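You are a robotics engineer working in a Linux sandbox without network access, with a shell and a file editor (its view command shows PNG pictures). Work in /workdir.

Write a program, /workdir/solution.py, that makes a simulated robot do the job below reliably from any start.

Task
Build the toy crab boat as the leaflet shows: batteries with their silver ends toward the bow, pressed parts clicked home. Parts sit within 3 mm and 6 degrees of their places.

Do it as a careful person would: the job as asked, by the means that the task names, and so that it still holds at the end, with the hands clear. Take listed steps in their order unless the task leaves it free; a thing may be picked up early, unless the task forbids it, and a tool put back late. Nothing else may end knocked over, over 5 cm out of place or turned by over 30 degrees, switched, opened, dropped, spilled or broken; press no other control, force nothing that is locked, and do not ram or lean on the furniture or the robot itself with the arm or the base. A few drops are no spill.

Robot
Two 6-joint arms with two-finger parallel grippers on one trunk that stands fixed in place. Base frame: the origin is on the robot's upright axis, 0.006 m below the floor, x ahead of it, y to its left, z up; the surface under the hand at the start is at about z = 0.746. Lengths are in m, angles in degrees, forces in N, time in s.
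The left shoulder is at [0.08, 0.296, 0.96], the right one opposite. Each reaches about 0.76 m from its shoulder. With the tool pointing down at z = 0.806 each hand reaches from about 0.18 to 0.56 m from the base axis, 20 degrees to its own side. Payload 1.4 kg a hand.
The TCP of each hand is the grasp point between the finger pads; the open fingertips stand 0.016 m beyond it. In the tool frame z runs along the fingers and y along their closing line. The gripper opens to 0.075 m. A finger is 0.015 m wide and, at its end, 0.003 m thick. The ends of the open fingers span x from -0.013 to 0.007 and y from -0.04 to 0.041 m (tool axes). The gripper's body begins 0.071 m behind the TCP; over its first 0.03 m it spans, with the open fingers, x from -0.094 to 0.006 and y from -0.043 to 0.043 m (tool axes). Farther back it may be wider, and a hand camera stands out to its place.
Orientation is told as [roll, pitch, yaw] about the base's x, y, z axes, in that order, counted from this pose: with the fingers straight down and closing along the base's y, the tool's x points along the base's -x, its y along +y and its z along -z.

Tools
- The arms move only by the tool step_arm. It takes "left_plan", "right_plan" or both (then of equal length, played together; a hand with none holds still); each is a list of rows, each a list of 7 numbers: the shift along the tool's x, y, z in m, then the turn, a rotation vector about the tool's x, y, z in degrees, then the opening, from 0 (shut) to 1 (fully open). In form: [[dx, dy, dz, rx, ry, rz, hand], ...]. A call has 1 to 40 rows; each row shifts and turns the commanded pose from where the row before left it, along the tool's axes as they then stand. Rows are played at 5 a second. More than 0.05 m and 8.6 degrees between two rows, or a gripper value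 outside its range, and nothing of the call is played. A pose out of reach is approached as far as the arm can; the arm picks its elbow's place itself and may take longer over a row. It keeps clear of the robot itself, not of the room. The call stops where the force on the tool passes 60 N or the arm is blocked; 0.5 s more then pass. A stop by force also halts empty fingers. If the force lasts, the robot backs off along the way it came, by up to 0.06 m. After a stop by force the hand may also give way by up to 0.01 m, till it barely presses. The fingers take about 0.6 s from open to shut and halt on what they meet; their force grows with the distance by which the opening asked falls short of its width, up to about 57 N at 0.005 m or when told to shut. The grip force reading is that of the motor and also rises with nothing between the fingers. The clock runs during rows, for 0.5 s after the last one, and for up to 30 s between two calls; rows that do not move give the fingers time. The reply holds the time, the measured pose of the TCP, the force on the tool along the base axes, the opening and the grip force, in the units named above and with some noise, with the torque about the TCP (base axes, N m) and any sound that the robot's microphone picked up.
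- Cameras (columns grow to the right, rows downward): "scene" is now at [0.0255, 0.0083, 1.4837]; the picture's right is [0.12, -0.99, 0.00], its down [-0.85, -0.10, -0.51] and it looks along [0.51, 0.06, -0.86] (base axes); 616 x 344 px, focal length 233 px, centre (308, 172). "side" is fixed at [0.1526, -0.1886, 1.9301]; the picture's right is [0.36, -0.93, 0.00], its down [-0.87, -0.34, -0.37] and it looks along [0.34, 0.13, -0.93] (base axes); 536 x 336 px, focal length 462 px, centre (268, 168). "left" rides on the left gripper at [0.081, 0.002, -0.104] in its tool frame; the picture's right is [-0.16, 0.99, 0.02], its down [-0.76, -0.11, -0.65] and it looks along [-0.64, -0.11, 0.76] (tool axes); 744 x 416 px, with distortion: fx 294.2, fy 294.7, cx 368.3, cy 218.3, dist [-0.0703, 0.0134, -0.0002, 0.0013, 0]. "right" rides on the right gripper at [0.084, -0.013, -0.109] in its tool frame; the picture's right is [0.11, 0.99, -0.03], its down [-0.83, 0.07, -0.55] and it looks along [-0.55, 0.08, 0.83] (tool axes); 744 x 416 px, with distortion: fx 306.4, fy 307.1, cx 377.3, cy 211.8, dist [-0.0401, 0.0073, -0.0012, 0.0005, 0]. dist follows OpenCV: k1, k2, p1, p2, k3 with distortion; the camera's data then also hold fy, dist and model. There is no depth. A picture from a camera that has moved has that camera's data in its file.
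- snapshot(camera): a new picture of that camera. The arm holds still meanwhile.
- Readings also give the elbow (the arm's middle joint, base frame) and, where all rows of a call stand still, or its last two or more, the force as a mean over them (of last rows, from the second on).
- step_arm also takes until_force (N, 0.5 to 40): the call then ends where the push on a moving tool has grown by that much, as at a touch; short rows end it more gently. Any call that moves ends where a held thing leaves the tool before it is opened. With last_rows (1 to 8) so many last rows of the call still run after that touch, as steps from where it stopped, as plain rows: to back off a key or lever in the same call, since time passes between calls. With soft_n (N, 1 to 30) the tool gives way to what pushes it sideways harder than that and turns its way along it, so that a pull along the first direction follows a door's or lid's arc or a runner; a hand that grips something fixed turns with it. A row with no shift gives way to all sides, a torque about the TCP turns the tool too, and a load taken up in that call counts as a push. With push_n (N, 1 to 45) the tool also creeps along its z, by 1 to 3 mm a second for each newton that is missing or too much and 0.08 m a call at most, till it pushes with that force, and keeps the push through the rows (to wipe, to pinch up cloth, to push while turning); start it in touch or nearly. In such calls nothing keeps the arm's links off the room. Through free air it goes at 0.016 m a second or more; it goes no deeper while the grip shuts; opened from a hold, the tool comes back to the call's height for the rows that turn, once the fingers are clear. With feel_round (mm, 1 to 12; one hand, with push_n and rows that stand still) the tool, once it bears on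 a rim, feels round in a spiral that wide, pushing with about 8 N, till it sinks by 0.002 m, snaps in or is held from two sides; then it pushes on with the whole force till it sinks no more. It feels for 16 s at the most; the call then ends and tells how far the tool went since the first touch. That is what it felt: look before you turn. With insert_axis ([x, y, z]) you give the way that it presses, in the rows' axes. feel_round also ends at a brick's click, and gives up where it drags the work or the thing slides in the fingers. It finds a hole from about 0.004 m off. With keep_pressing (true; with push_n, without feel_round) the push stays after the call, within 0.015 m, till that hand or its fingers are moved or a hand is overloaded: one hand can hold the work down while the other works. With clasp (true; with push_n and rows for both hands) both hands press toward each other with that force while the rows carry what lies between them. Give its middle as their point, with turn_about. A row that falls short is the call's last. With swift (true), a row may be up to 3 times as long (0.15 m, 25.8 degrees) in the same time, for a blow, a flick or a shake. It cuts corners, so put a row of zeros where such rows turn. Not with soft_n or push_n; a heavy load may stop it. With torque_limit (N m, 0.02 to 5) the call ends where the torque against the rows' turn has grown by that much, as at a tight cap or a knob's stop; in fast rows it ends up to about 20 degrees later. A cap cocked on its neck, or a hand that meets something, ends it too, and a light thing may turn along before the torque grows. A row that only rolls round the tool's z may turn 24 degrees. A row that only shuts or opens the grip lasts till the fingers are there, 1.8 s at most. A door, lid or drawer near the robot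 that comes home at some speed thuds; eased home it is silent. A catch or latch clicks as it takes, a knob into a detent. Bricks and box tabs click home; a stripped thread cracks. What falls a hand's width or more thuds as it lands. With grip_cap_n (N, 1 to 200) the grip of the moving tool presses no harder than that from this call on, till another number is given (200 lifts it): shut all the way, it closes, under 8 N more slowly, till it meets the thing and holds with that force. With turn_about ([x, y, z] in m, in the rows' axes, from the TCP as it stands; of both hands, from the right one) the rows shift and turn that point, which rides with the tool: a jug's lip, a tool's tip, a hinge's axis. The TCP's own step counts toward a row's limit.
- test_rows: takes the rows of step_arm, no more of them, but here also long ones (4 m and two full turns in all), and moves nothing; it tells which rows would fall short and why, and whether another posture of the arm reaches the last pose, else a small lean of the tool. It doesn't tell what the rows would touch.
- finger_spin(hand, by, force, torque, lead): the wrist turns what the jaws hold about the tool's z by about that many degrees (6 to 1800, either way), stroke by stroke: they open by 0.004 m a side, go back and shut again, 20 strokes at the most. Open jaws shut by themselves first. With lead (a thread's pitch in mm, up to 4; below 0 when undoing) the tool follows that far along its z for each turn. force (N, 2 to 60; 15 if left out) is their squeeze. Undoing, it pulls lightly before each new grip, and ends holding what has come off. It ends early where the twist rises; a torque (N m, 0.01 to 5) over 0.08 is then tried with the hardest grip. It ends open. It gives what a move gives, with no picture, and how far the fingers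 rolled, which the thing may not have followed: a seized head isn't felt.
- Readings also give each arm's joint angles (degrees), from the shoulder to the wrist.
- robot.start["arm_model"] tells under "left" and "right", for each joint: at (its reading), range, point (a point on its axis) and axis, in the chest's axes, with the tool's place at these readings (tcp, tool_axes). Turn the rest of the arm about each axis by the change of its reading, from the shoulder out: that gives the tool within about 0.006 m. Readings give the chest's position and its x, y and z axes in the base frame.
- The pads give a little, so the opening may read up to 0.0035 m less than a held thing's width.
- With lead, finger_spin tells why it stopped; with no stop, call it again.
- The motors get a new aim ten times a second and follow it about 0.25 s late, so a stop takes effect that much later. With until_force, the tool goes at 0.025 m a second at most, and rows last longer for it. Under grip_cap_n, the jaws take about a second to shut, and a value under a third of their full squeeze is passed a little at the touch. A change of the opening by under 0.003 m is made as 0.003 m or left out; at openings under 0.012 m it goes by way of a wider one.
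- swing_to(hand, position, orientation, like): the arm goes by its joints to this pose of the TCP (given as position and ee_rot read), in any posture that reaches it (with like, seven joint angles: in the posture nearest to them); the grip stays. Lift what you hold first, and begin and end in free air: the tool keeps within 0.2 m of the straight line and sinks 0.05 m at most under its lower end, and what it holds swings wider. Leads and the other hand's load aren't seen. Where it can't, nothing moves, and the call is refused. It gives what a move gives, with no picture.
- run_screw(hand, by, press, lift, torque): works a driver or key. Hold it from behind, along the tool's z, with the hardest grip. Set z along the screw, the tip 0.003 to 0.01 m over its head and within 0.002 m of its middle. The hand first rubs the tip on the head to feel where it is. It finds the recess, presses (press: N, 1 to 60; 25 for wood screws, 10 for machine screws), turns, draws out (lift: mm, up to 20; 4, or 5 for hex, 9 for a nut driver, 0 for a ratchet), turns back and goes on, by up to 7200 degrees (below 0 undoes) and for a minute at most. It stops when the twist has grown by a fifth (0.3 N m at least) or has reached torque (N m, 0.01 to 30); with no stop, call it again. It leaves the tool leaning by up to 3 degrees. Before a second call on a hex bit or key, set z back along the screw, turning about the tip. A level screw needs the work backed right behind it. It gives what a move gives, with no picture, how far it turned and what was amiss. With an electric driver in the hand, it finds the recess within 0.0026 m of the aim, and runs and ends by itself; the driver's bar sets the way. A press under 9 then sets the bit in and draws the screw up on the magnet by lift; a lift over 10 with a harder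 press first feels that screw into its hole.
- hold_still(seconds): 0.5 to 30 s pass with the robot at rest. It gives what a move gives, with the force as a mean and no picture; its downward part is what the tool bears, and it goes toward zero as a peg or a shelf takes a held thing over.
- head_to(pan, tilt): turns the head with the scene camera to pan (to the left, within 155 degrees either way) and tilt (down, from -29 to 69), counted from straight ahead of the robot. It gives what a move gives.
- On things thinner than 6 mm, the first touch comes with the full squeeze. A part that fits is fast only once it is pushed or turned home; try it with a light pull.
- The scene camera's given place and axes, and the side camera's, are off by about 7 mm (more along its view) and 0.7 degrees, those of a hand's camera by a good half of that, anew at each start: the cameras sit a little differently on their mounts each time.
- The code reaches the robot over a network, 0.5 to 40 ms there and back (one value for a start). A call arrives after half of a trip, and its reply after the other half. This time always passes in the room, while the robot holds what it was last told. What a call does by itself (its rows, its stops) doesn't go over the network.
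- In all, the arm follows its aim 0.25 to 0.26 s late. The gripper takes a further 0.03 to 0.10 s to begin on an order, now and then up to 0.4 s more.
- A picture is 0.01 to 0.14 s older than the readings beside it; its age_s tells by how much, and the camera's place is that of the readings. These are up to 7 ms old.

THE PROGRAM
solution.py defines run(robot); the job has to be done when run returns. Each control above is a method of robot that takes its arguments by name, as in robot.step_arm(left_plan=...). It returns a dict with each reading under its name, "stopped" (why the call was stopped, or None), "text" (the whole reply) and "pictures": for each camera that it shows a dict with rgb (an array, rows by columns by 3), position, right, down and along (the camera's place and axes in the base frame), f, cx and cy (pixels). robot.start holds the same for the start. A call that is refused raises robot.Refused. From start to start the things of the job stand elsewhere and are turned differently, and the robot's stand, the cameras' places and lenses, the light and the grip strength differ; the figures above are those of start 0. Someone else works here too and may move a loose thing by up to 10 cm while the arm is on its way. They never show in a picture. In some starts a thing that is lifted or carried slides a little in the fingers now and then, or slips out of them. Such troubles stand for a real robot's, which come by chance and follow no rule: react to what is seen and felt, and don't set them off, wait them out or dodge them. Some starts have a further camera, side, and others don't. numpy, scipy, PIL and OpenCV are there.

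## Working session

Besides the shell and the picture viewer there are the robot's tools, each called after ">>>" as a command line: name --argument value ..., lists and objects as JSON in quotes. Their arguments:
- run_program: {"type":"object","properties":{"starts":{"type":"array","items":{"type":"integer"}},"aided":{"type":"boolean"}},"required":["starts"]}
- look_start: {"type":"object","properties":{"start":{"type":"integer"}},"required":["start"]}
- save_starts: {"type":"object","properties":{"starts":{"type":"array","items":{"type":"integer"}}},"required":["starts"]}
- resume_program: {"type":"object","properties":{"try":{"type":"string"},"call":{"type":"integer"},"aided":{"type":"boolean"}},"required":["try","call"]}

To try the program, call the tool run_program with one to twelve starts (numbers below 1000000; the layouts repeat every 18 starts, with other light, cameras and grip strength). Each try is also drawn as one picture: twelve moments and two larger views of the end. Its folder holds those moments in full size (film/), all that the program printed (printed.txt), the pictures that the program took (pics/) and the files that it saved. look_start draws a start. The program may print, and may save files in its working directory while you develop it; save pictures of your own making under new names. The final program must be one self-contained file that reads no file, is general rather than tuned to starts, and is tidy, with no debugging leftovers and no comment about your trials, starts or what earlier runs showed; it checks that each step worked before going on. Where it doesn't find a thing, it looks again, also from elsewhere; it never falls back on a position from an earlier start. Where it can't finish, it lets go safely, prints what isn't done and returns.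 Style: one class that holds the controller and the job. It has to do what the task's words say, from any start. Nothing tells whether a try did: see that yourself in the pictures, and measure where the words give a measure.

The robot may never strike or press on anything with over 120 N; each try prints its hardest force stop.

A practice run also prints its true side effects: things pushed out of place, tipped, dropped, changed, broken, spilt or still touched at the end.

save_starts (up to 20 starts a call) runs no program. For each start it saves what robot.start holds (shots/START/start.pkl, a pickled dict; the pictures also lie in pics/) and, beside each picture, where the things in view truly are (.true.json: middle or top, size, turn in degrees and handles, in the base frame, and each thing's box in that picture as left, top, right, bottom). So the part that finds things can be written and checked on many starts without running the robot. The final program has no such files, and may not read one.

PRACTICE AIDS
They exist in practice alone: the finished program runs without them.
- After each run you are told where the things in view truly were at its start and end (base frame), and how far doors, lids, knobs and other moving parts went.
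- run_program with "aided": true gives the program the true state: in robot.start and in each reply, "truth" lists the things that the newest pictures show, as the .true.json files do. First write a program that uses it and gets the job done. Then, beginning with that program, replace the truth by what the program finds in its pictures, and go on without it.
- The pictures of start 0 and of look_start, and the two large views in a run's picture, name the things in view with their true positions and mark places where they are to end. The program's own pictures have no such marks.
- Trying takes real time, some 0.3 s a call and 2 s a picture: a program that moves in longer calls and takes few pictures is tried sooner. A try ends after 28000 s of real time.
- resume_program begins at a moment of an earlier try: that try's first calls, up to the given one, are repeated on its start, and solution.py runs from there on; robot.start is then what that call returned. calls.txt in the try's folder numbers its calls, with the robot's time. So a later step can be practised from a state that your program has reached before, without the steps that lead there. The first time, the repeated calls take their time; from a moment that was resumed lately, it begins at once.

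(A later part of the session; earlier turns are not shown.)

```bash
cd /workdir && cat src/60_control.py src/62_look.py src/63_survey.py
```

```text
# ---------------------------------------------------------------- the controller and the job

PARKED = (40, -10, 90, 70, 0, 0)
FULL_OPENING = 75
SURVEY = [(45, 20, 100, 80, -35, 55), (10, 40, 60, 75, -40, 85), (40, -5, 105, 70, -30, 105), (10, 10, 110, 50, -35, 105),
          (-45, 20, 85, 80, 35, 100), (-30, 15, 115, -10, 30, 105), (-25, 25, 90, 0, -5, 55), (-45, 30, 65, 80, 0, 10),
          (-15, 25, 95, 80, 40, -55), (-50, 10, 115, 60, 45, -85), (-30, -5, 130, 30, 45, -95), (15, -15, 130, 35, 30, -110),
          (15, 35, 80, 50, 40, -105), (15, 45, 55, 70, 30, -110), (-25, 40, 40, 80, -10, -80), (10, 35, 60, 80, 0, 0)]


class BoatBuilder:
    """Surveys the table, then fetches and fits the parts in the leaflet's order."""

    def __init__(self, robot):
        self.robot, self.rng = robot, np.random.default_rng(0)
        self.arms = {hand: Record(hand=hand, faults=FAULT_MEAN, asked=FULL_OPENING, held=None, grasp=None)
                     for hand in SIDE}
        self.trunk, self.things = Record(mesh=TRUNK_MESH, pose=np.eye(4)), []
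        self.top, self.scale, self.clicks = None, 1.0, 0
        self.read(robot.start)
        for arm in self.arms.values():
            arm.aim, arm.extra_lead = arm.joints, np.zeros((2, 6))
            arm.lens = new_view(robot.start["pictures"][arm.hand])

    # ------------------------------------------------------------ talking to the robot

    def read(self, reply):
        """Takes in a reply; the tool's pose sharpens the rounded joint angles."""
        self.reply = reply
        self.clicks += len(re.findall(r"heard:.*(?:click|snap)", reply["text"]))
        for hand, arm in self.arms.items():
            given, side = np.array(reply[hand + "_joint angles"]), SIDE[hand]
            joints = (given[[0, 1, 3, 4, 5, 6]] - (0, 0, 0, 0, 90, 0)) * (-side, 1, 1, 1, side, side)
            rot = Rotation.from_euler("xyz", reply[hand + "_ee_rot"], degrees=True).as_matrix() @ TOOL[:3, :3]
            frames = arm_frames(arm_root(hand), joints)
            off = np.r_[1000 * np.array(reply[hand + "_position"]) - frames[6, :3, 3],
                        six_of(pose(rot) @ inverse(frames[6]))[3:]]
            weight = np.repeat([1, 57], 3)
            rows = jacobian(frames, frames[6, :3, 3]) * weight[:, None]
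            arm.joints = joints + np.linalg.solve(rows.T @ rows + np.eye(6), rows.T @ (off * weight))
            arm.opening, arm.squeeze = 1000 * reply[hand + "_opening"], reply[hand + "_grasp_force"]
            arm.force = np.array(reply[hand + "_contact_force"])

    def call(self, control, **arguments):
        """Tells whether the robot took the call."""
        try:
            self.read(getattr(self.robot, control)(**arguments))
        except self.robot.Refused:
            return False
        return True

    def swing(self, arm, joints):
        """Goes by the joints through free air; afterwards the arm's aim is known exactly."""
        tool = tool_pose(arm_root(arm.hand), joints)
        angles = Rotation.from_matrix(tool[:3, :3] @ TOOL[:3, :3]).as_euler("xyz", degrees=True)
        taken = self.call("swing_to", hand=arm.hand, position=(tool[:3, 3] / 1000).tolist(), orientation=angles.tolist())
        arm.aim = np.array(joints, float) if taken else arm.joints

    def play(self, arm, aims, **options):
        """Gives the motors one aim after the other; tells whether all were played. A stop loses the aims of both arms."""
        aims = in_steps(np.vstack([arm.aim, aims]), 45, 8)
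        for first in range(0, len(aims), 40):
            chunk = np.vstack([arm.aim, aims[first:first + 40]])
            tools = tool_pose(arm_root(arm.hand), chunk)
            steps = six_of(inverse(tools[:-1]) @ tools[1:])
            rows = np.c_[steps[:, :3] / 1000, np.degrees(steps[:, 3:]), np.full(len(steps), arm.asked / FULL_OPENING)]
            if not self.call("step_arm", **{arm.hand + "_plan": rows.tolist()}, **options):
                return False
            arm.aim = chunk[-1]
            if self.reply["stopped"] or "out of reach" in self.reply["text"]:
                for one in (arm, self.other(arm)):
                    self.swing(one, np.clip(one.joints, JOINT_LOW, JOINT_HIGH))
                return False
        return True

    # ------------------------------------------------------------ moving

    def other(self, arm):
        return next(one for one in self.arms.values() if one is not arm)

    def posture(self, arm):
        """Where the arm's links truly stand."""
        return true_joints(arm.joints, lean_of(arm.joints, arm.aim), arm.faults)

    def tool(self, arm):
        return tool_pose(arm.root, self.posture(arm))

    def aims_for(self, arm, postures, ways):
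        """The aims that bring the links to postures, with the joints sliding the given ways."""
        joints = 2 * postures - true_joints(postures, 0.9 * ways, arm.faults)
        return joints + friction_lead(joints, ways)

    def glide(self, arm, postures, pace=40, **options):
        """Goes through postures at so many millimetres a row, leading each joint by its friction."""
        way = in_steps(np.vstack([self.posture(arm), postures]), pace / 8, min(pace / 5, 7) / 8)
        gone = np.arange(4, len(way) - 5, 8).tolist() + [max(len(way) - back, 0) for back in (4, 1, 1, 1)]
        way = np.vstack([self.posture(arm), way[gone]])
        ways, sliding = [], np.clip((arm.aim - arm.joints) / abs(friction_lead(arm.joints, 1)), -1, 1)
        for change in np.diff(way, axis=0):
            sliding = np.clip(sliding + change / 0.15, -1, 1)
            ways.append(sliding)
        return self.play(arm, self.aims_for(arm, way[1:], np.array(ways)), **options)

    def slide(self, arm, tool, pace=12, **options):
        """Goes straight to a tool pose."""
        start = self.tool(arm)
        tools = start @ nudge(np.linspace(0, 1, 7)[1:, None] * six_of(inverse(start) @ tool))
        postures = np.clip(solve_arm(arm.root, tools), JOINT_LOW - 2 + arm.faults[0], JOINT_HIGH + 2 + arm.faults[0])
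        return self.glide(arm, postures, pace, **options)

    def obstacles(self, arm, *without):
        """What an arm has to keep clear of."""
        return obstacles_of(self.others(arm.held, *without) + [self.trunk] + self.bodies_of(self.other(arm)))

    def bodies_of(self, arm, own=False):
        return arm_bodies(arm_frames(arm.root, self.posture(arm)), arm.opening, arm.mount, own)

    def scene(self):
        return [thing for thing in self.things if thing.pose is not None]

    def travel(self, arm, goal):
        """Goes round the obstacles to a posture; tells whether it got there."""
        way = find_way(arm, self.obstacles(arm), self.posture(arm), goal, max(arm.opening, arm.asked), self.rng)
        return way is not None and self.glide(arm, np.repeat(way[1:], 8, 0)[:-7], 30 if arm.held else 40)

    def settle(self, arm, target, offset, allowed, tries=10):
        """Steps single joints till the tool's pose times offset is at target.

        allowed weighs the miss (shift and turn along the room's axes) so that a length of one is near enough.
        Joints stick and then jump, so the set of them is moved that is likeliest to end close."""
        least, noise = np.array([.15, .45, .25, .35, .1, .12]), np.array([.08, .2, .15, .17, .07, .09])
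        for attempt in range(tries + 1):
            frames = arm_frames(arm.root, self.posture(arm))
            now = frames[6] @ offset
            miss = allowed @ np.r_[target[:3, 3] - now[:3, 3], six_of(target @ inverse(now))[3:]]
            if length(miss) < 1 + 0.06 * attempt or attempt == tries:
                return length(miss)
            effect = allowed @ jacobian(frames, now[:3, 3])
            moving = np.array(list(itertools.product((0, 1), repeat=6))[1:])
            steps = np.linalg.pinv(np.concatenate([effect * moving[:, None], np.tile(np.eye(6) / 4, (63, 1, 1))], 1))
            steps = moving * (steps[..., :len(miss)] @ miss)
            steps = np.sign(steps) * np.maximum(abs(steps), least)
            cost = length(steps @ effect.T - miss) ** 2 + moving @ (length(effect.T) * noise) ** 2 / 3 + length(steps) ** 2 / 8
            change, before = steps[cost.argmin()], arm.joints
            way, side = np.sign(change), ((change > 0).astype(int), np.arange(6))
            lead, rest = friction_lead(before, way), friction_lead(before, 0)
            kept = np.clip(arm.aim - before, *(friction_lead(before, way) for way in (-0.75, 0.75)))
            aim = before + np.where(way, change + lead + way * arm.extra_lead[side], kept)
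            self.play(arm, [before + np.where(way, (lead + rest) / 2, kept), aim, aim])
            short = way * (before + change - arm.joints)
            arm.extra_lead[side] = np.clip(arm.extra_lead[side] + 0.4 * np.clip(short, -0.4, 0.4), -0.4, 0.8)
    # ------------------------------------------------------------ looking

    def snapshot(self, arm):
        """A picture from an arm's camera, with the state of both arms."""
        view = new_view(self.robot.snapshot(camera=arm.hand)["pictures"][arm.hand])
        view.hand, view.arms = arm.hand, dict(zip(self.arms, copies(self.arms.values())))
        return view

    def look(self, arm):
        """A picture from an arm's camera, with the pose that the calibrated arm gives it."""
        view = self.snapshot(arm)
        frames = arm_frames(arm.root, self.posture(arm))
        view.pose = frames[6] @ arm.mount
        outward = np.r_[unit((frames[3] - frames[1])[:3, 3]) @ view.pose[:3, :3], 0, 0, 0] * reach_doubt(arm.joints)
        view.slack = np.diag(np.repeat([0.7, 0.002], 3) ** 2) + np.outer(outward, outward)
        view.robot = [body for one in self.arms.values() for body in self.bodies_of(one, one is arm)]
        view.white, view.odds = arm.white, arm.odds
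        return view

    def park(self, arm):
        parked = mirrored(arm.hand, PARKED)
        return abs(self.posture(arm) - parked).max() < 6 or self.travel(arm, parked)

    def others(self, *without):
        return [thing for thing in self.scene() if not among(thing, without)]

    def look_at(self, points, part, count, distance, views=()):
        """Adds so many pictures of the points to the views, from different sides; the part hides nothing."""
        views = list(views)
        arm = min((arm for arm in self.arms.values() if not arm.held), key=lambda arm: length(points.mean(0) - arm.root[:3, 3]))
        arm.asked = 0
        self.park(self.other(arm))
        for _ in range(count):
            plan = plan_view(arm, points, self.others(part), self.obstacles(arm), [view.pose[:3, 3] for view in views],
                             distance, self.rng)
            if plan.posture is not None and self.travel(arm, plan.posture):
                views.append(self.look(arm))
        return views

    def spots_round(self, part, middle, reach, spacing):
        """Places within reach of a point on which a part could lie."""
        spots = grid(middle - reach, middle + reach, spacing).reshape(-1, 3)
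        spots = spots[inside(self.top, spots) > 0]
        spots[:, 2], owners = ground_under(spots, self.others(part))
        return spots[np.array([thing.kind != "leaflet" for thing in self.others(part)] + [True])[owners]]

    def search(self, part, views, middle, reach):
        """Seeks a part within reach of a point, however it may lie."""
        scene, spots = self.others(part), self.spots_round(part, middle, reach, 12 if part.kind in BIG else 4)
        for view in views:
            index_colours(view, self.top, scene)
        found = []
        for rests, count, lean in ((part.rests[:2], 8, 0), (part.rests, 20, 10)):
            if not found or found[0].score < 0.52:
                found += filter(None, [find_thing(views, part, spots, scene, rests, self.rng, count, lean)])
        return max(found, key=lambda one: one.score, default=None)

    def inspect(self, part, place):
        """Takes two close looks at a place where a part may lie, and fits the part to them."""
        part.pose = place
        views = self.look_at(carry(place, surface_points(part.mesh, 24)[0]), part, 2, 120 + part.mesh.radius)
        found = fitted(views, part, place, self.others(part), 4)
        if found.score < 0.55:
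            rival = self.search(part, views, carry(place, part.mesh.middle), 14)
            found = rival if rival and rival.score > found.score + 0.08 else found
        mistakable = part.kind == "ballast" or carry(found.pose, part.mesh.corners)[:, 2].min() > 3
        part.pose, part.sure = found.pose, found.score > (0.45 if mistakable else 0.36)
        return views

    def locate(self, part):
        """Looks where a part should be, then round that place, and at last all over the table."""
        place, views = part.pose, []
        middle = self.named("hull").pose[:3, 3] + 100 * X if place is None else carry(place, part.mesh.middle)
        if place is not None:
            views = self.inspect(part, place)
        cells = grid((300, -600), (750, 650), 200).reshape(-1, 3)
        for cell, reach in [(middle, 50), (middle, 140)] + [(cell, 120) for cell in cells[length(cells - middle).argsort()]]:
            spots = self.spots_round(part, cell, reach, reach / 6) + 6 * Z
            if part.sure or len(spots) < 20:
                continue
            part.pose, views = place, views[-4:]
            for _ in range(1 if reach < 100 else 3):
                unseen = ~view_ranks(views[-2:], spots, self.others(part), 2).any(0) if views else []
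                views = self.look_at(spots[unseen] if np.sum(unseen) > 8 else spots, part, 1, 130 + reach / 2, views)
            found = self.search(part, views, cell, reach)
            views += self.inspect(part, found.pose) if found else []
        part.pose = part.pose if part.sure else place
        return part.sure

    def refit(self, part, views, spread, base=None, held=False):
        """Fits a part to new pictures, and with it the boat, which lies loose, by the base that the part goes on.

        A held part rides with the first view."""
        bodies, movers = [part], camera_movers(views) + [([part], spread)]
        if held:
            movers[0][0].append(part)
        if base:
            bodies.append(base)
            boat = [thing for thing in self.others(part) if thing.fitted]
            movers.append((boat, upright_spread(boat[0].pose, 2, 0.4, 0.5, 0.7)))
        focus = None if part.kind in BIG else carry(part.pose, part.mesh.middle * (1, 1, 0))
        raised = carry(part.pose, part.mesh.corners)[:, 2].min() > 3
        reaches = (18, 10, 5, 3)[all(np.trace(view.slack) < 4 for view in views):]
        return fit_edges(views, self.scene() + [TABLE], bodies, movers, reaches, focus=focus, lights=LIGHTS[:4 if raised else 1])
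    # ------------------------------------------------------------ the survey

    def survey(self):
        """Pictures of the table from many postures of both arms."""
        views = []
        for arm in self.arms.values():
            self.swing(arm, mirrored(arm.hand, PARKED))
            self.set_fingers(arm, 0)
        for arm in self.arms.values():
            for posture in mirrored(arm.hand, SURVEY):
                self.play(arm, [posture] * 4)
                views.append(self.snapshot(arm))
            self.play(arm, [mirrored(arm.hand, PARKED)])
        return views

    def calibrate(self, views):
        """Finds the faults of both arms and the true poses of the pictures; gives the places of the marks in them."""
        own = [[view for view in views if view.hand == hand] for hand in self.arms]
        joints, aims = (np.array([[vars(view.arms[view.hand])[key] for view in some] for some in own]) for key in ("joints", "aim"))
        mounts = [nudge(six_of(inverse(tool_pose(arm_root(hand), read)) @ [view.pose for view in some]).mean(0))
                  for hand, read, some in zip(self.arms, joints, own)]

        def predict(faults):
            return np.vstack([tool_pose(arm_root(hand) @ nudge(fault[4]), true_joints(read, lean_of(read, aim), fault))
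                              @ mount @ nudge(fault[3])
                              for hand, fault, read, aim, mount in zip(self.arms, faults.reshape(2, -1, 6), joints, aims, mounts)])

        marks = [find_marks(view, mask) for some in own for mask in [finger_mask(some)] for view in some]
        faults, cameras, marks = bundle_adjust(track_marks(views, marks), predict)
        for arm, fault, mount in zip(self.arms.values(), faults, mounts):
            for state in [arm] + [view.arms[arm.hand] for view in views]:
                state.faults, state.root, state.mount = fault, arm_root(arm.hand) @ nudge(fault[4]), mount @ nudge(fault[3])
        for view, camera in zip(views, cameras):
            view.pose, view.slack = camera, np.diag(np.repeat([0.2, 0.0006], 3) ** 2)
            view.robot = [body for state in view.arms.values() for body in self.bodies_of(state, state.hand == view.hand)]
        return marks

    def level_by(self, plane, views):
        """Counts all places from a plane."""
        back = inverse(plane)
        for one in views + [body for view in views for body in view.robot] + self.scene() + [self.trunk]:
            one.pose = back @ one.pose
        for arm in self.arms.values():
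            arm.root = back @ arm.root

    def find_table(self, views, marks):
        """Finds the table's height, colour and outline, and the leaflet that stands on it."""
        plane = plane_pose(marks[(abs(marks - (520, -50, 750)) < (230, 520, 45)).all(1)], 0.04)
        self.level_by(plane, views)
        for arm in self.arms.values():
            own = [view for view in views if view.hand == arm.hand]
            arm.white = table_white(own)
            arm.odds = paint_odds(arm.white)
            for view in own:
                view.white, view.odds = arm.white, arm.odds
        self.top = find_table_top(views)
        self.things = list(filter(None, [find_leaflet(carry(inverse(plane), marks), self.rng)]))

    def find_big_things(self, views):
        """Finds the hull on its slipway, the deck and the rack, and by them the kit's size; tells whether it did."""
        self.scale = 1.0
        for kinds, stretch in ((["hull on slipway", "hull", "slipway"], 0.06), (["deck"] * 2, 0.02), (["rack"] * 2, 1e-6)):
            thing, scene = new_thing(kinds[0], self.scale), self.scene()
            for view in views:
                index_colours(view, self.top, scene)
            spots = open_spots(views, self.top, scene, self.top.min(0), (800, self.top[:, 1].max()), 12)
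            found = find_thing(views, thing, spots, scene, thing.rests[:1], self.rng, stretch=stretch)
            if not found:
                return thing.kind == "rack"
            self.scale *= found.grown
            self.things += [new_thing(kind, self.scale, found.pose) for kind in kinds[1:]]
        feet = [carry(thing.pose, oblong(160, 60, 0)) for thing in self.things if thing.kind in BIG]
        self.level_by(plane_pose(np.vstack(feet), 0.5), views)
        return True

    def find_parts(self, views):
        """Finds the small parts, first as they mostly lie and then in any way; those that don't show have no pose."""
        scene = self.scene()
        parts = [new_thing(kind, self.scale) for kind in DESIGNS for step in STEPS if step.kind == kind != "deck"]
        self.things += parts
        for view in views:
            index_colours(view, self.top, scene)
        spots = open_spots(views, self.top, scene, self.top.min(0), (850, self.top[:, 1].max()), 4)
        for thorough, part in itertools.product((False, True), parts):
            rests = part.rests if thorough else part.rests[:DESIGNS[part.kind].usual]
            found = part.pose is None and find_thing(views, part, spots, self.scene(), rests, self.rng, 8 + 16 * thorough)
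            if found and (thorough or found.score > 0.45):
                part.pose, part.sure = found.pose, found.score > 0.45
                for view in views:
                    covered = silhouette(view, [part])
                    view.code[covered], view.grain[covered] = 3 * len(SHADES), 0
                filled = np.vstack([surface_points(part.mesh, 600)[0] * (share, share, 1) for share in (1, 0.6, 0.2)])
                spots = spots[cKDTree(carry(part.pose, filled) * (1, 1, 0.3)).query(spots)[0] > 6]
        feet = [corners[corners[:, 2].argmin()] for part in parts if part.sure for corners in [carry(part.pose, part.mesh.corners)]]
        feet += [carry(thing.pose, oblong(160, 60, 0))[::2] for thing in self.things if thing.kind in BIG]
        self.level_by(plane_pose(np.vstack(feet), 0.45), views)
```

```bash
cd /workdir && cat src/64_handle.py src/66_job.py
```

```text
    # ------------------------------------------------------------ taking and leaving parts

    def set_fingers(self, arm, opening, **options):
        arm.asked = opening
        self.play(arm, [arm.aim] * 4, **options)

    def holding(self, arm):
        """Whether the hand still has its part; keeps the part's pose up to date."""
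        part = arm.held
        if part:
            part.pose = self.tool(arm) @ arm.grasp
            if arm.opening < min(0.3 * arm.width, 2.5):
                lowest = carry(part.pose, part.mesh.corners)[:, 2].min()
                part.pose = shift(z=ground_under(part.pose[None, :3, 3], self.others(part))[0][0] - lowest) @ part.pose
                part.sure, arm.held = False, None
        return bool(arm.held)

    def let_go(self, arm, opening):
        """Opens the hand and draws it back along its fingers."""
        self.holding(arm)
        self.set_fingers(arm, min(max(opening, arm.opening + 5), FULL_OPENING))
        arm.held = None
        self.slide(arm, shift(z=2) @ self.tool(arm) @ shift(z=-BACK_OFF))

    def sight(self, arm, part):
        """Fits a part to a picture of the hand that is about to touch it; gives its pose as that arm reckons it."""
        view = self.look(arm)
        reckoned = view.pose
        score = self.refit(part, [view], upright_spread(part.pose, 2, 0.7, 0.7, 4)).scores[0]
        return reckoned @ inverse(view.pose) @ part.pose, score

    def approach(self, part, move, side):
        """Takes the hand to its place at a part from one side; gives the part's pose in the hand, or None."""
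        arm, start, pad = move.arm, part.pose, shift(PAD_X, 0, 10)
        self.park(self.other(arm))
        arm.asked = move.openings[0]
        if not self.travel(arm, solve_arm(arm.root, pose(at=BACK_OFF * side) @ start @ move.grip)):
            return None
        reckoned, score = self.sight(arm, part)
        far, turned = apart(part.pose @ move.grip, start @ move.grip)
        if score < 0.27 or far > 8 or turned > 12:
            part.pose, part.sure = start, False
            return None
        for back, loose in ((16, 2.5), (0, 1), (0, 1)):
            if not back and reach_doubt(arm.joints) > 1:
                reckoned = self.sight(arm, part)[0]
            tool = pose(at=back * side) @ reckoned @ move.grip
            if apart(tool, self.tool(arm))[0] > 4:
                self.slide(arm, tool)
            self.settle(arm, tool @ pad, pad, np.diag([1, 1, 1, 40, 40, 40]) / loose, 5)
        return inverse(self.tool(arm)) @ reckoned

    def pick(self, part, move):
        """Takes a part as planned and lifts it; tells whether the hand has it."""
        arm, grasp = move.arm, self.approach(part, move, -(part.pose @ move.grip)[:3, 2])
        if grasp is None:
            return False
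        self.set_fingers(arm, 0, grip_cap_n=40)
        if move.centre is not None:
            line, centre = grasp[:3, :3] @ move.grip[:3, 1], carry(grasp, move.centre)
            grasp = pose(at=centre * (1, 0, 1)) @ nudge([0, 0, 0, *np.cross(line, Y)]) @ pose(at=-centre) @ grasp
        arm.held, arm.grasp, arm.width = part, grasp, move.width
        if self.holding(arm) and (move.centre is None or -4.5 < arm.opening - move.width < 2.5):
            self.slide(arm, shift(z=LIFT) @ self.tool(arm))
            if self.holding(arm):
                return True
        part.sure = False
        self.let_go(arm, move.openings[0])
        return False

    def see_grasp(self, arm, views, base=None):
        """Sees how the held part lies in the hand, whose own picture is the first; tells whether the part showed.

        A part that has slid between the pads is sought along them."""
        part, into, pad = arm.held, np.kron(np.eye(2), arm.grasp[:3, :3].T), shift(PAD_X, 0, 9)
        spread = (into @ np.diag([2, 0.5, 2, *np.radians([1.2, 1, 1.2])]) ** 2 @ into.T + swivel_spread(part.mesh, 0 * Z, Z, 3)
                  + swivel_spread(part.mesh, (inverse(arm.grasp) @ pad)[:3, 3], arm.grasp[1, :3], 4))
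        movers, tried = views + self.scene(), []
        before = [one.pose for one in movers]
        for slid in nudge(self.rng.normal(size=(30, 6)) * (4, 0, 4, 0, 0.2, 0) * np.linspace(0, 1.5, 30)[:, None] ** 0.3):
            for one, place in zip(movers, before):
                one.pose = place
            part.pose = self.tool(arm) @ pad @ slid @ inverse(pad) @ arm.grasp
            score = self.refit(part, views, spread, base, True).scores[0]
            tried.append((score - 0.06 * bool(tried), [one.pose for one in movers]))
            if tried[-1][0] > (0.45 if len(tried) > 1 else 0.33):
                break
        score, places = max(tried, key=lambda one: one[0])
        for one, place in zip(movers, places):
            one.pose = place
        arm.grasp = arm.mount @ inverse(views[0].pose) @ part.pose
        return score > 0.2

    def push(self, arm, point, forces, aim=None):
        """Leans on a point that the hand touches with one force after the other, on top of an aim."""
        levers = np.degrees(jacobian(arm_frames(arm.root, self.posture(arm)), point)[:3]) / 1000
        aims = (arm.joints if aim is None else aim) + np.array(forces) @ levers / STIFFNESS
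        allowed = apart(tool_pose(arm.root, aims), tool_pose(arm.root, arm.joints))[0] < MOST_LEAD
        return self.play(arm, np.clip([arm.aim, *aims[allowed]], JOINT_LOW - 3, JOINT_HIGH + 3))

    def set_down(self, arm, goal):
        """Puts the held part on the table."""
        part = arm.held
        if self.travel(arm, solve_arm(arm.root, shift(z=LIFT) @ goal @ inverse(arm.grasp))) and self.holding(arm):
            planned = goal @ inverse(arm.grasp)
            self.see_grasp(arm, [self.look(arm)])
            if apart(planned @ arm.grasp, goal)[1] > 8:
                goal = shift(z=-carry(planned @ arm.grasp, part.mesh.corners)[:, 2].min()) @ planned @ arm.grasp
            self.slide(arm, shift(z=5) @ goal @ inverse(arm.grasp))
            self.settle(arm, shift(z=5) @ goal, arm.grasp, np.diag([.2, .2, .4, 50, 50, 10]), 4)
            self.slide(arm, shift(z=-2) @ goal @ inverse(arm.grasp), 4)
            self.push(arm, goal[:3, 3], [0 * Z])
            if self.holding(arm):
                self.let_go(arm, arm.width + 16)
                part.pose = levelled(part, part.pose)

    def rake(self, part, move):
        """Slides a part over the table with the shut fingers."""
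        arm = move.arm
        if self.approach(part, move, Z) is not None:
            self.slide(arm, pose(at=move.stroke - 3 * Z) @ self.tool(arm), 4)
            self.slide(arm, shift(z=LIFT) @ self.tool(arm))
            part.pose, part.sure = pose(at=0.9 * move.stroke) @ part.pose, False

    # ------------------------------------------------------------ putting parts in

    def line_up(self, arm, step):
        """Sees the held part and its seat with both cameras; gives the seat as this arm reckons it, or None."""
        views = [self.look(arm), self.look(self.other(arm))]
        reckoned = views[0].pose
        if not (self.holding(arm) and self.see_grasp(arm, views, self.named(step.base))):
            return None
        return reckoned @ inverse(views[0].pose) @ self.seat_of(arm.held, step)

    def shoulder_arc(self, arm, point, rise):
        """The turn of the shoulder that raises a point by so much: its degrees and its pose."""
        frames = arm_frames(arm.root, self.posture(arm))
        degrees = rise / jacobian(frames, point)[2, 1]
        return degrees, frames[1] @ turn(Y, degrees) @ inverse(frames[1])

    def hover(self, arm, mouth, loose):
        """Settles the held part where the shoulder alone will take it down into its seat's mouth."""
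        over = self.shoulder_arc(arm, mouth[:3, 3], 5)[1] @ mouth
        drift = (over - mouth)[:2, 3] / 5
        swing = max(arm.held.mesh.radius * (arm.held.kind != "mast"), 15) / 0.5
        allowed = np.diag([1 / 0.4, 1 / 0.4, 1 / 2.5, max(swing / 3, 30), max(swing / 3, 30), swing]) / loose
        allowed[:2, 2] = -drift * allowed[0, 0]
        return self.settle(arm, over, arm.grasp, allowed)

    def height_over(self, arm, seat):
        return (self.tool(arm) @ arm.grasp - seat)[2, 3]

    def bow(self, arm, point, rise):
        """Raises or lowers a point by the shoulder alone, so that the other joints stay stuck where they are."""
        shoulder, degrees = np.eye(6)[1], self.shoulder_arc(arm, point, rise)[0]
        lead = friction_lead(arm.joints, np.sign(degrees))[1]
        start = arm.aim * (1 - shoulder) + arm.joints * shoulder
        self.play(arm, start + np.outer(lead + degrees * np.array([0, .25, .5, .75, 1, 1]), shoulder))

    def insert(self, arm, step, seat):
        """Lowers the held part from over its seat; tells whether it went in."""
        entry, point = step.entry * self.scale, seat[:3, 3]
        self.bow(arm, point, entry - 4 - self.height_over(arm, seat))
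        if self.height_over(arm, seat) > entry - 2:
            self.push(arm, point, np.outer([1, 2, 2], -Z), arm.aim)
        if step.drop + 2 < self.height_over(arm, seat) < entry - 1.5:
            self.slide(arm, shift(z=step.drop - self.height_over(arm, seat)) @ self.tool(arm), 3)
        return self.height_over(arm, seat) < entry - 1.5

    def press_home(self, arm, forces):
        """Presses down harder and harder, leaning a little the hand's way; tells whether something clicked."""
        frames = arm_frames(arm.root, self.posture(arm))
        point = carry(frames[6], FINGERTIP)
        lean = unit(point - frames[3, :3, 3]) * (1, 1, 0)
        way, before, aim, last = lean * min(1, 0.18 / length(lean)) - Z, self.clicks, arm.aim, 0
        for force in forces:
            if self.clicks == before:
                if not self.push(arm, point, np.outer([*np.linspace(last, force, 4)[1:], force], way), aim):
                    return self.clicks > before
                last = force
        self.push(arm, point, np.outer(np.linspace(last, 0, 5)[1:], way), aim)
        return self.clicks > before

    def watch(self, arm, goal, entry):
        """Takes the other hand's camera to where it sees the held part go to its goal."""
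        part, watcher, tool = arm.held, self.other(arm), goal @ inverse(arm.grasp)
        worker = [arm_bodies(arm_frames(arm.root, solve_arm(arm.root, place)), arm.opening, arm.mount, False)
                  for place in (shift(z=entry) @ tool, tool, tool @ shift(z=-BACK_OFF))]
        points = carry(shift(z=[0, entry + 5]) @ goal, surface_points(part.mesh, 40)[0]).reshape(-1, 3)
        watcher.asked = 0
        plan = plan_view(watcher, points, self.others(part) + worker[0], obstacles_of(sum(worker, self.scene() + [self.trunk])),
                         [(tool @ arm.mount)[:3, 3]], 130 + 80 * (part.kind in BIG), self.rng)
        if plan.posture is not None:
            self.travel(watcher, plan.posture)

    def seat(self, part, step, move):
        """Takes the held part to its seat, with the other hand's camera watching, and puts it in."""
        arm, entry, goal = move.arm, step.entry * self.scale, shift(z=-step.drop) @ move.goal
        if not (self.travel(arm, solve_arm(arm.root, shift(z=entry + 25) @ move.goal @ move.grip)) and self.holding(arm)):
            return
        self.slide(arm, shift(z=entry + 14) @ goal @ inverse(arm.grasp))
        if not self.holding(arm):
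            return
        self.watch(arm, goal, entry)
        before, obstacles = self.clicks, obstacles_of(self.others(part))
        for attempt in range(6):
            for loose in (2, 1, 1, 1)[attempt > 0:]:
                seat, was = self.line_up(arm, step), self.tool(arm)
                if seat is None or not self.fits_in(arm, shift(z=step.drop + np.array([2, entry])) @ seat, obstacles):
                    return
                self.hover(arm, shift(*self.rng.normal(0, 0.12 * attempt, 2), entry - 0.5) @ seat, loose)
                if not self.holding(arm):
                    return
                if loose == 1 and apart(was, self.tool(arm))[0] * reach_doubt(arm.joints) < 4:
                    break
            if self.insert(arm, step, seat) or attempt == 5:
                break
            self.bow(arm, seat[:3, 3], 5)
        eyes = [arm, self.other(arm)]
        if len(step.press) and self.clicks == before:
            self.park(eyes.pop())
            self.press_home(arm, (3, 7, 12, 18))
        elif self.height_over(arm, seat) > step.drop + 1:
            self.press_home(arm, (3,))
        part.clicked = len(step.press) > 0 and self.clicks > before
        self.push(arm, seat[:3, 3], [-Z])
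        self.let_go(arm, move.openings[1])
        self.check_seat(part, step, [self.look(one) for one in eyes])

    def fits_in(self, arm, places, obstacles):
        """Whether the hand reaches, and has room, with its part in all of these places."""
        tools = places @ inverse(arm.grasp)
        return (joint_room(solve_arm(arm.root, tools) - arm.faults[0]).min() > -3
                and ball_room(obstacles, tools, hand_balls(arm, arm.opening), 1).min() > -1)

    def tamp(self, part, step):
        """Presses a part that lies in its seat with the shut fingers, till it clicks."""
        for point in self.scale * step.press:
            point = carry(inverse(part.pose) @ self.goal_of(step), point)
            obstacles = obstacles_of(self.scene() + [self.trunk])
            move = cheapest(plan_tamp(arm, part, point, obstacles, self.rng) for arm in self.arms.values())
            if move and self.approach(part, move, Z) is not None:
                self.bow(move.arm, carry(part.pose, point), -5)
                part.clicked = self.press_home(move.arm, (4, 10, 17, 25, 33, 40, 47))
                self.slide(move.arm, shift(z=BACK_OFF) @ self.tool(move.arm))
                self.check_seat(part, step, [self.look(move.arm)])
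                if part.clicked:
                    return

    def check_seat(self, part, step, views):
        """Sees how a part lies at its seat; it counts as seated unless another pose fits the pictures clearly better."""
        seat, fits = inverse(self.goal_of(step)) @ self.seat_of(part, step), []
        swivels = part.kind in ("mast", "rudder")
        snug, loose = (0.5, 0.4, 0.5, 1), (2, 3, 6, 6)
        for doubt, spread, swing in [(0, snug, 0), (0.07, loose, 0)] + [(0.02, snug, -12), (0.02, snug, 12)] * swivels:
            part.pose = self.goal_of(step) @ seat @ turn(Z, swing)
            spread = upright_spread(part.pose, *spread) + swivel_spread(part.mesh, 0 * Z, Z, 8 * swivels)
            fit = self.refit(part, copies(views), spread, self.named(step.base))
            fits.append((fit.scores[0] - doubt, inverse(self.goal_of(step)) @ part.pose))
        score, place = max(fits, key=lambda fit: fit[0])
        part.pose, part.sure = self.goal_of(step) @ (seat if part.clicked else place), score > 0.3 or part.clicked
    # ------------------------------------------------------------ choosing moves

    def named(self, kind):
        return next(thing for thing in self.things if thing.kind == kind)

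    def goal_of(self, step):
        """Where a step's part sits in the boat."""
        base = self.named(step.base)
        place = base.pose if base.fitted else self.goal_of(next(one for one in STEPS if one.kind == step.base))
        return place @ pose(at=self.scale * step.at)

    def seat_of(self, part, step):
        """Of the poses that look like the goal, the one nearest to the part's."""
        seats = self.goal_of(step) @ lookalikes(part, 1)
        return seats[apart(seats, part.pose)[1].argmin()]

    def seated(self, part, step):
        middle = pose(at=part.mesh.middle)
        far, turned = apart(part.pose @ middle, self.seat_of(part, step) @ middle)
        return far < 2.2 and turned < 4

    def errand(self, part, step):
        """What the planning of a part's way to its seat needs."""
        part.grips = part.grips or grips_of(part, self.scale, self.arms["left"])
        return Record(part=part, goals=shift(z=step.drop) @ self.goal_of(step) @ lookalikes(part, 10), rise=step.entry + 25,
                      obstacles=obstacles_of(self.others(part) + [self.trunk]))

    def plan_direct(self, errand, start):
        return best_move(self.arms.values(), errand.part, start, errand.goals, errand.rise, errand.obstacles)

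    def onward_costs(self, errand, stops):
        """About what it costs to go on to the seat from each stop."""
        costs = link_costs(self.arms.values(), errand.part, stops, errand.goals, errand.rise, errand.obstacles)
        return np.minimum(costs, 100 + length(stops[:, :2, 3] - (380, 0)) / 20)

    def plan_stop(self, errand, limit=np.inf):
        """A move to a free place on the table from which the part can go on, if it costs less than limit."""
        arms, part, obstacles = self.arms.values(), errand.part, errand.obstacles
        starts = part.pose @ lookalikes(part, 10)
        lying = angle(starts[:, None, 2, :3], part.rests[:, 2, :3]).min(0).argmin()
        stops = free_stops(part, part.rests[sorted({0, lying})], self.top, obstacles, self.rng, 200)
        onward = self.onward_costs(errand, stops)
        total, best = onward + link_costs(arms, part, stops, starts, LIFT, obstacles), None
        for number in np.argsort(total)[:8]:
            first = total[number] < limit and best_move(arms, part, part.pose, stops[number] @ lookalikes(part, 10), LIFT, obstacles)
            if first:
                second = self.plan_direct(errand, first.goal)
                cost = first.cost + (second.cost if second else max(onward[number], 100))
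                if cost < limit:
                    best, limit = first, cost
        return best

    def free_stop(self, errand, arm, start, grip):
        """A free place on the table where an arm can leave a part, lying as at start, that it holds by this grip."""
        part = errand.part
        middle = carry(start, part.mesh.middle)
        rest = shift(-middle[0], -middle[1], -carry(start, part.mesh.corners)[:, 2].min()) @ start
        stops = free_stops(part, rest[None], self.top, errand.obstacles, self.rng, 1500)
        tools = stops @ grip
        cost = posture_cost(arm, np.array([tools, shift(z=LIFT) @ tools, tools @ shift(z=-BACK_OFF)])).max(0)
        cost[ball_room(errand.obstacles, shift(z=8) @ tools, hand_balls(arm, 60, True), 6) < 2] = np.inf
        kept = np.flatnonzero(np.isfinite(cost))[:150]
        return stops[kept[(cost[kept] + self.onward_costs(errand, stops[kept])).argmin()]] if len(kept) else None

    def plan_fetch(self, errand):
        """A move by a rough grip to a free place on the table."""
        move = cheapest(plan_snatch(arm, errand.part, errand.obstacles, self.rng) for arm in self.arms.values())
        if move:
            move.goal = self.free_stop(errand, move.arm, errand.part.pose, move.grip)
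        return move if move and move.goal is not None else None

    # ------------------------------------------------------------ the job

    def advance(self, part, step, may_seat=True):
        """Makes the best next move with a part: to its seat, to a handier place, or a stroke; tells whether there was one."""
        errand, start = self.errand(part, step), part.pose
        move = direct = may_seat and self.plan_direct(errand, start)
        if not direct or direct.cost > 18:
            move = self.plan_stop(errand, 1.15 * direct.cost if direct else np.inf) or direct or self.plan_fetch(errand)
        if not move:
            move = cheapest(plan_rake(arm, part, self.top, errand.obstacles, self.rng) for arm in self.arms.values())
            if move:
                self.rake(part, move)
            return bool(move)
        arm = move.arm
        if self.pick(part, move):
            self.seat(part, step, move) if move is direct else self.set_down(arm, move.goal)
        for _ in range(3):
            if self.holding(arm):
                stop = self.free_stop(errand, arm, start @ move.grip @ arm.grasp, inverse(arm.grasp))
                self.set_down(arm, start if stop is None else stop)
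                part.sure = False
        if move.centre is None:
            part.sure = False
        else:
            far, turned = apart(part.grips.tools, move.hold)
            part.grips.costs += 1.5 * (far < 12) * (turned < 20)
        return not arm.held

    def fetch(self, part):
        """Brings a part to a handier place ahead of its turn."""
        step = next(step for step in STEPS if step.kind == part.kind)
        return (part.sure or self.locate(part)) and self.advance(part, step, False) and (part.sure or self.locate(part))

    def loose_parts(self):
        return [thing for thing in self.scene() if thing.kind in HOLDS and thing.kind not in BIG and not thing.fitted]

    def make_room(self, part):
        """Takes away the nearest loose part that may be in the way of another; tells whether it did."""
        near = sorted(self.loose_parts(), key=lambda thing: apart(thing.pose, part.pose)[0])
        return any(self.fetch(thing) for thing in near if 0 < apart(thing.pose, part.pose)[0] < 130 + part.mesh.radius)

    def gather(self):
        """Fetches the parts that would lie out of reach behind the finished boat."""
        boat = [new_thing(step.kind, self.scale, self.goal_of(step)) for step in STEPS]
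        keel = carry(self.named("hull").pose, np.outer(np.linspace(-180, 180, 19), X))
        for _ in range(3):
            for part in sorted(self.loose_parts(), key=lambda thing: -length(thing.pose[:3, 3] - keel[9])):
                shoulder = min((arm.root for arm in self.arms.values()), key=lambda root: apart(root, part.pose)[0])
                line = np.linspace(part.pose[:2, 3], shoulder[:2, 3], 30)[3:]
                if length(line[:, None] - keel[:, :2]).min() < 90:
                    part.grips = part.grips or grips_of(part, self.scale, self.arms["left"])
                    obstacles = obstacles_of(self.others(part) + boat)
                    if not best_move(self.arms.values(), part, part.pose, part.pose[None], LIFT, obstacles, 24):
                        self.fetch(part)

    def fit_part(self, part, step):
        """Does one step of the leaflet; whatever goes wrong, it looks and goes on from what it sees."""
        tamped = stuck = 0
        for _ in range(16):
            if not (part.sure or self.locate(part)):
                return False
            if self.seated(part, step) and not part.clicked and len(step.press) and tamped < 3:
                self.tamp(part, step)
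                tamped += 1
            part.fitted = part.sure and self.seated(part, step) and (part.clicked or not len(step.press) or tamped == 3)
            if part.fitted or stuck == 3 or any(arm.held for arm in self.arms.values()):
                break
            if part.sure and not self.advance(part, step):
                if stuck:
                    self.make_room(part)
                part.sure, stuck = False, stuck + 1
        return part.fitted
```

```bash
cd /workdir && cat dev/m_base.py dev/m_q.py dev/dry.py dev/ck.py dev/sm dev/lg dev/sub.py dev/fm.py
```

```text
import pickle,time,os,glob,sys,functools,copy
np.set_printoptions(precision=1,suppress=True,linewidth=200);cv2.setNumThreads(1)
START=int(os.getcwd().split('start')[-1].split('_')[0]);T0=time.time();OUT=open('log.txt','w');DEV=Record(n=0,b=None,k=0,depth=0,pics=0,truth={})
def P(*x): print('%4d %4.0f %4.0f'%(DEV.n,DEV.b.reply['t'] if DEV.b else 0,time.time()-T0)+' '*DEV.depth,*x,file=OUT,flush=True)
class Spy:
    def __init__(s,r): s.r=r;s.start=r.start;s.Refused=r.Refused
    def __getattr__(s,k):
        def f(**kw):
            try: r=getattr(s.r,k)(**kw)
            except s.r.Refused as e: DEV.n+=1;P('REFUSED',k,e);raise
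            DEV.n+=1
            if k=='snapshot':
                DEV.pics+=1;DEV.truth=r.get('truth') or []
            else:
                for l in r['text'].split('\n'):
                    if l and not l.startswith(('t:','left_','right_','chest','head pan','stops so far')) and 'joints allow' not in l: P('!',l[:200])
            return r
        return f
def crop(v,at,size,n,lines):
    a=np.array(at)-v.pose[:3,3];d=length(a);a=a/d;r=unit(np.cross(a,Z));W=pose(np.stack([r,np.cross(a,r),a],1),v.pose[:3,3]);f=n*d/size
    y,x=np.mgrid[:n,:n];uv=to_pixels(v,carry(inverse(v.pose)@W,np.stack([(x-n/2)/f,(y-n/2)/f,1+0*x],-1))).astype(np.float32)
    im=(255*(cv2.remap(v.rgb,uv,None,cv2.INTER_CUBIC)/255)**.8).astype(np.uint8)
    for l in lines:
        if l.view is v:
            p=carry(inverse(W)@l.body.pose,l.edges.points)
            for q,w in zip(p[:,:2]/p[:,2:]*f+n/2,l.fit):
                if abs(q).max()<3000: cv2.circle(im,(int(q[0]*16),int(q[1]*16)),10,(255,0,255) if w<.25 else (0,255,255) if l.body is lines[0].body else (0,255,0),-1,cv2.LINE_AA,4)
    return im
def where(p): return '%s up%s hd%.0f'%(p.pose[:3,3],p.pose[2,:3],heading(p.pose[:3,0])) if p.pose is not None else None
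def mv(m): return m and '%s c%.0f w%.0f op%s tilt %.0f>%.0f to%s'%(m.arm.hand,m.cost,m.width,np.array(m.openings),angle((m.start@m.grip)[:3,2],-Z),angle((m.goal@m.grip)[:3,2],-Z),m.goal[:3,3])
def hook(name,before=None,after=None):
    if not hasattr(BoatBuilder,name): return
    f=getattr(BoatBuilder,name)
    def g(s,*a,**k):
        c=before and before(s,*a,**k);DEV.depth+=1;r=f(s,*a,**k);DEV.depth-=1
        if after: after(s,r,c,*a,**k)
        return r
    setattr(BoatBuilder,name,g)
def save(s,*a):
    d={k:v for k,v in vars(s).items() if k not in('robot','reply','views')};keep=[(a,a.odds) for a in s.arms.values()]
    for a,_ in keep: a.odds=None
    pickle.dump(d,open('ck%d.pkl'%DEV.n,'wb'))
    for a,o in keep: a.odds=o
def slim(v): return Record(**{k:x for k,x in vars(v).items() if k not in('odds','code','grain','arms')})
def refit0(s,part,views,spread,base=None,held=False,**k):
    pickle.dump(Record(scale=s.scale,things=[(t.kind,t.pose,t is part,t is base,t.fitted) for t in s.scene() if t.kind!='leaflet'],views=[slim(v) for v in views],spread=spread,held=held),open('fit%d.pkl'%DEV.n,'wb'));return part.pose,[v.pose for v in views],base and base.pose
def refit1(s,r,c,part,views,spread,base=None,held=False,**k):
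    m=carry(part.pose,part.mesh.middle*(1,1,.3));P('refit',(100*np.array(r.scores)).astype(int),r.counts.astype(int),'mv',m-carry(c[0],part.mesh.middle*(1,1,.3)),'%.1f'%apart(c[0],part.pose)[1],'c',*[carry(v.pose@inverse(p),m)-m for v,p in zip(views+[base],c[1]+[c[2]])] if base else '')
    cv2.imwrite('fit%d.jpg'%DEV.n,np.hstack([crop(v,m,min(2*part.mesh.radius+40,110 if part.kind!='deck' else 400),330,r.lines) for v in views])[...,::-1])
hook('refit',refit0,refit1)
hook('fit_part',lambda s,st:(save(s),P('=====',st.kind)),lambda s,r,c,st:P('=====',st.kind,r))
hook('pick',lambda s,p,m:(save(s),P('pick',p.kind,where(p),mv(m))),lambda s,r,c,p,m:P('picked',r,'op %.1f'%m.arm.opening,m.arm.squeeze))
hook('settle',lambda s,*a,**k:DEV.n,lambda s,r,c,*a,**k:(r>1.4 or DEV.n-c>5) and P('settle',DEV.n-c,'%.1f'%r))
hook('travel',None,lambda s,r,c,a,g:r or P('NO WAY',a.hand,s.posture(a),g))
hook('locate',None,lambda s,r,c,p:P('locate',r,where(p)))
hook('search',None,lambda s,r,c,p,v,m,re:P('search',re,len(v),r and '%.2f'%r.score))
hook('misfit',None,lambda s,r,c,p,st:length(r[0])<30 and P('misfit',r[0],'%.1f'%r[1]))
def off(s,a): return six_of(inverse(DEV.seat)@s.tool(a)@a.grasp)*[1,1,1,57,57,57]
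hook('insert',lambda s,a,p,st,seat:setattr(DEV,'seat',seat),lambda s,r,c,a,p,st,seat:P('inserted',r,off(s,a),'entry %.1f'%(st.entry*s.scale)))
DEV.z=[]
hook('push',None,lambda s,r,c,a,pt,f,*x:a.held and hasattr(DEV,'seat') and DEV.z.append(off(s,a)[2]))
hook('press_home',lambda s,*a:DEV.z.clear(),lambda s,r,c,a,*x:P('pressed',r,np.array(DEV.z),'op %.1f'%a.opening))
class U(pickle.Unpickler):
    def find_class(s,m,n): return Record if n=='BoatBuilder' else super().find_class(m,n)
def quick(b):
    R=U(open(glob.glob(f'/workdir/runs/01[234]_start{START}')[0]+'/b.pkl','rb')).load();b.scale,b.top,b.trunk=R.scale,R.top,R.trunk
    b.things=[t if t.kind=='leaflet' else Record(**{**vars(new_thing(t.kind,b.scale,t.pose)),'sure':t.sure}) for t in R.things]
    for h,a in b.arms.items():
        r=R.arms[h];a.root,a.faults,a.mount,a.white=r.root,r.faults,r.mount,r.white;b.swing(a,mirrored(h,PARKED));a.asked=0;a.odds=paint_odds(a.white)
def begin(robot,resume=None):
    b=DEV.b=BoatBuilder(Spy(robot))
    if robot.start['t']>0:
        d,DEV.n=open('/workdir/dev/resume').read().split();DEV.n=int(DEV.n);vars(b).update(pickle.load(open(f'/workdir/runs/{d}/ck{DEV.n}.pkl','rb')))
        for a in b.arms.values(): a.odds=paint_odds(a.white)
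    else: quick(b)
    return b
def run(robot):
    b=begin(robot);done=[t.kind for t in b.things[1:] if t.fitted]
    for st in STEPS[:NSTEP]:
        if st.kind in done: done.remove(st.kind);continue
        if not b.fit_part(st) and st.kind in('deck','wheelhouse','roof'): break
NSTEP=17
# kinematic dry run of the job logic
from ck import *
import lib
B=BoatBuilder;out=[]
B.posture=lambda s,a:np.array(a.joints,float)
def glide(s,a,postures,pace=40,**k):
    a.joints=a.aim=np.array(postures[-1]);a.opening=a.opening if a.held else a.asked;return True
B.glide=glide
def settle(s,a,t,o,*x): a.joints=a.aim=solve_arm(a.root,t@inverse(o));return 0
B.settle=settle;B.push=lambda *a:True;B.bow=lambda *a:None;B.look=lambda s,a:Record(pose=s.tool(a)@a.mount);B.sight=lambda s,a,p:(p.pose,1);B.see_grasp=lambda s,a,*x:s.holding(a)
def fingers(s,a,o,**k): a.asked=o;a.opening=s.w if k else o
B.set_fingers=fingers
def insert(s,a,st,seat): settle(s,a,shift(z=st.drop)@seat,a.grasp);s.clicks+=1;return True
B.insert=insert
def check(s,p,st,v): p.pose=s.seat_of(p,st);p.sure=True
B.check_seat=check
def locate(s,p):
    v=s.look_at(carry(p.pose,surface_points(p.mesh,24)[0]),p,2,120+p.mesh.radius);len(v)<2 and out.append('V%d'%len(v));p.sure=True;return True
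B.locate=locate
def wrap(n,f):
    g=getattr(B,n)
    def h(s,*a,**k): f(s,None,*a);r=g(s,*a,**k);f(s,[r],*a);return r
    setattr(B,n,h)
def pk(s,r,p,m):
    s.w=m.width
    if not r: out.append('%s%s%.0f%s'%('' if p.kind==s.cur else p.kind[:4]+'.',m.arm.hand[0],m.cost,'S'*(m.centre is None)))
wrap('pick',pk);wrap('rake',lambda s,r,p,m:r or out.append('RAKE(%s %s c%.0f t%.0f %s)'%(p.kind[:4],m.arm.hand[0],m.cost,angle((p.pose@m.grip)[:3,2],-Z),m.stroke[:2].round())))
wrap('travel',lambda s,r,a,g:r and not r[0] and out.append('NOWAY(%s%s)'%(a.hand[0],'h'*bool(a.held))))
wrap('fits_in',lambda s,r,*a:r and not r[0] and out.append('NOFIT'))
wrap('watch',lambda s,r,a,*x:r and abs(s.other(a).joints-mirrored(s.other(a).hand,PARKED)).max()<1 and out.append('NOWATCH'))
for n in sys.argv[1:]:
    b=fake(n);out.clear();t0=time.time()
    for st in STEPS:
        b.cur=st.kind
        if st.kind=='deck': out.append('|G:');b.gather()
        p=next(t for t in b.things if t.kind==st.kind and not t.fitted);k=len(out);out.append('|'+st.kind[:4]+':');t=time.time()
        if not b.fit_part(p,st):
            out.append('FAILED');p.pose=b.goal_of(st);p.fitted=True
            for a in b.arms.values(): a.held=None
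        if len(out)==k+2 and int(out[-1][1:])<20: del out[k:]
    print(n,' '.join(out).replace(': ',':'),'t%.0f'%(time.time()-t0),flush=True)
import os;os.environ.setdefault('OPENBLAS_NUM_THREADS','1')
import sys;sys.path.insert(0,'/workdir/dev')
from lib import *
import pickle,glob,time
np.set_printoptions(precision=1,suppress=True,linewidth=220)
def ck(run,n):
    b=BoatBuilder.__new__(BoatBuilder);vars(b).update(pickle.load(open(glob.glob('/workdir/runs/*'+run)[-1]+f'/ck{n}.pkl','rb')));return b
def fake(n):
    b=pickle.load(open(glob.glob(f'/workdir/runs/01[234]_start{n}')[0]+'/b.pkl','rb'))
    b.things=[t if t.kind=='leaflet' else Record(**{**vars(new_thing(t.kind,b.scale,t.pose)),'sure':t.sure}) for t in b.things]
    for h,a in b.arms.items(): a.joints=a.aim=mirrored(h,PARKED);a.asked=a.opening=0
    return b
COL={'wood':(140,190,220),'brown':(50,80,120),'slipway':(40,70,110),'blue':(110,50,20),'oxide':(40,40,140),'black':(20,20,20),'white':(240,240,240),'lead':(90,90,90),'red':(30,30,220),'cell':(40,100,20),'green':(60,130,40),'net':(40,90,190),'orange':(30,110,250),'yellow':(30,190,230),'red lamp':(0,0,255),'green lamp':(0,220,0),'brass':(40,160,190),'any':(200,200,255)}
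def topmap(b,k=.55,label=''):
    im=np.full((int(900*k),int(1500*k),3),170,np.uint8);px=lambda p:np.round(np.stack([(700-p[...,1])*k,(1000-p[...,0])*k],-1)).astype(np.int32)
    cv2.fillConvexPoly(im,px(b.top),(215,215,215));F=[];names=list(PAINTS)
    for t in b.scene():
        c=carry(t.pose,t.mesh.corners)[t.mesh.faces];F+=[(f[:,2].mean(),f,names[p]) for f,p in zip(c,t.mesh.paints)]
    for _,f,p in sorted(F,key=lambda x:x[0]): cv2.fillConvexPoly(im,px(f),COL.get(p,(150,150,150)))
    for a in b.arms.values():
        for r in(690,750): cv2.circle(im,tuple(map(int,px(a.root[:3,3]))),int(r*k),(255,0,0),1)
    cv2.putText(im,str(label),(5,25),0,.9,(0,0,255),2);return im
def fake_views(n,b):
    _,V,_=pickle.load(open(glob.glob(f'/workdir/runs/01[234]_start{n}')[0]+'/cal2.pkl','rb'))
    for a in b.arms.values(): a.odds=paint_odds(a.white)
    for v in V:
        v.white,v.odds=b.arms[v.hand].white,b.arms[v.hand].odds
        for x in [v]+v.robot: x.pose=b.trunk.pose@x.pose
    return V
#!/usr/bin/env python3
# sm RUN... : one line per step
import sys,re,glob
for run in sys.argv[1:]:
  for d in sorted(glob.glob('/workdir/runs/'+(run if '_' in run else run+'_*'))):
    print('##',d[14:]);cur=''
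    for l in open(d+'/log.txt'):
        if not re.match(r' *\d+ +\d+ +\d+ ',l): continue
        n,t,rt,r=l.split(None,3);r=re.sub(r' +',' ',r.strip()).replace('[ ','[').replace('. ',' ').replace(' ]',']');w=r.split()
        if w[0]=='=====':
            if w[-1] in('True','False'): print(cur,'' if w[-1]=='True' else 'FAILED');cur=''
            else: cur and print(cur);cur=f'{n} '+' '.join(w[1:])+':'
        elif w[0]=='pick': m=re.search(r'(left|right) (c\d+ w\d+)',r);cur+=f' <{n}{m[1][0].upper()} {m[2]}>'
        elif w[0]=='picked': cur+=' nopick' if w[1]=='False' else ''
        elif w[0]=='inserted': cur+=' in' if w[1]=='True' else ' x'
        elif w[0]=='pressed': cur+=' P'+w[1][0]+r[r.index('['):r.index(']')+1]
        elif w[0]=='misfit': cur+=' m'+r[7:]
        elif w[0]=='locate': cur+=' loc'+w[1][0]
        elif w[0]=='search': cur+=' s'+w[1]
        elif w[0]=='!': cur+=' !'+re.sub(r'stopped in row \d+ |heard: ','',r[2:])[:38]
        elif w[0] not in('refit','settle'): cur+=f' {n}:'+r[:60]
    print(cur,'end',n,t,rt)
#!/bin/bash
# lg RUN [from] [to]
awk -v a=${2:-0} -v b=${3:-99999} '$1+0>=a && $1+0<=b {$2="";$3="";print}' $(ls -d /workdir/runs/*$1 | tail -1)/log.txt | sed -E 's/ +/ /g; s/\[ /[/g; s/\. /  /g; s/ +/ /g; s/ ?\.?\]/]/g' | cut -c1-200
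def sub(f,*pairs):
    f='/workdir/'+f;s=open(f).read()
    for a,b in zip(pairs[::2],pairs[1::2]):
        if isinstance(a,tuple):
            i=s.index(a[0]);j=s.index(a[1],i+1) if a[1] else len(s);s=s[:i]+b+s[j:]
        else:
            assert a in s,(f,a);s=s.replace(a,b)
    open(f,'w').write(s)
import sys,cv2,numpy as np,glob
# fm.py RUN cols n1 n2 ... : mosaic of fitN.jpg
d=glob.glob('/workdir/runs/*'+sys.argv[1])[-1];cols=int(sys.argv[2]);T=[]
for n in sys.argv[3:]:
    im=cv2.imread(f'{d}/fit{n}.jpg')
    for i in range(im.shape[1]//330):
        t=im[:,330*i:330*i+330].copy();cv2.putText(t,n,(3,16),0,.55,(0,0,255),2);T.append(t)
T+=[0*T[0]]*(-len(T)%cols);cv2.imwrite('/workdir/dev/v.png',np.vstack([np.hstack(T[i:i+cols]) for i in range(0,len(T),cols)]))
```

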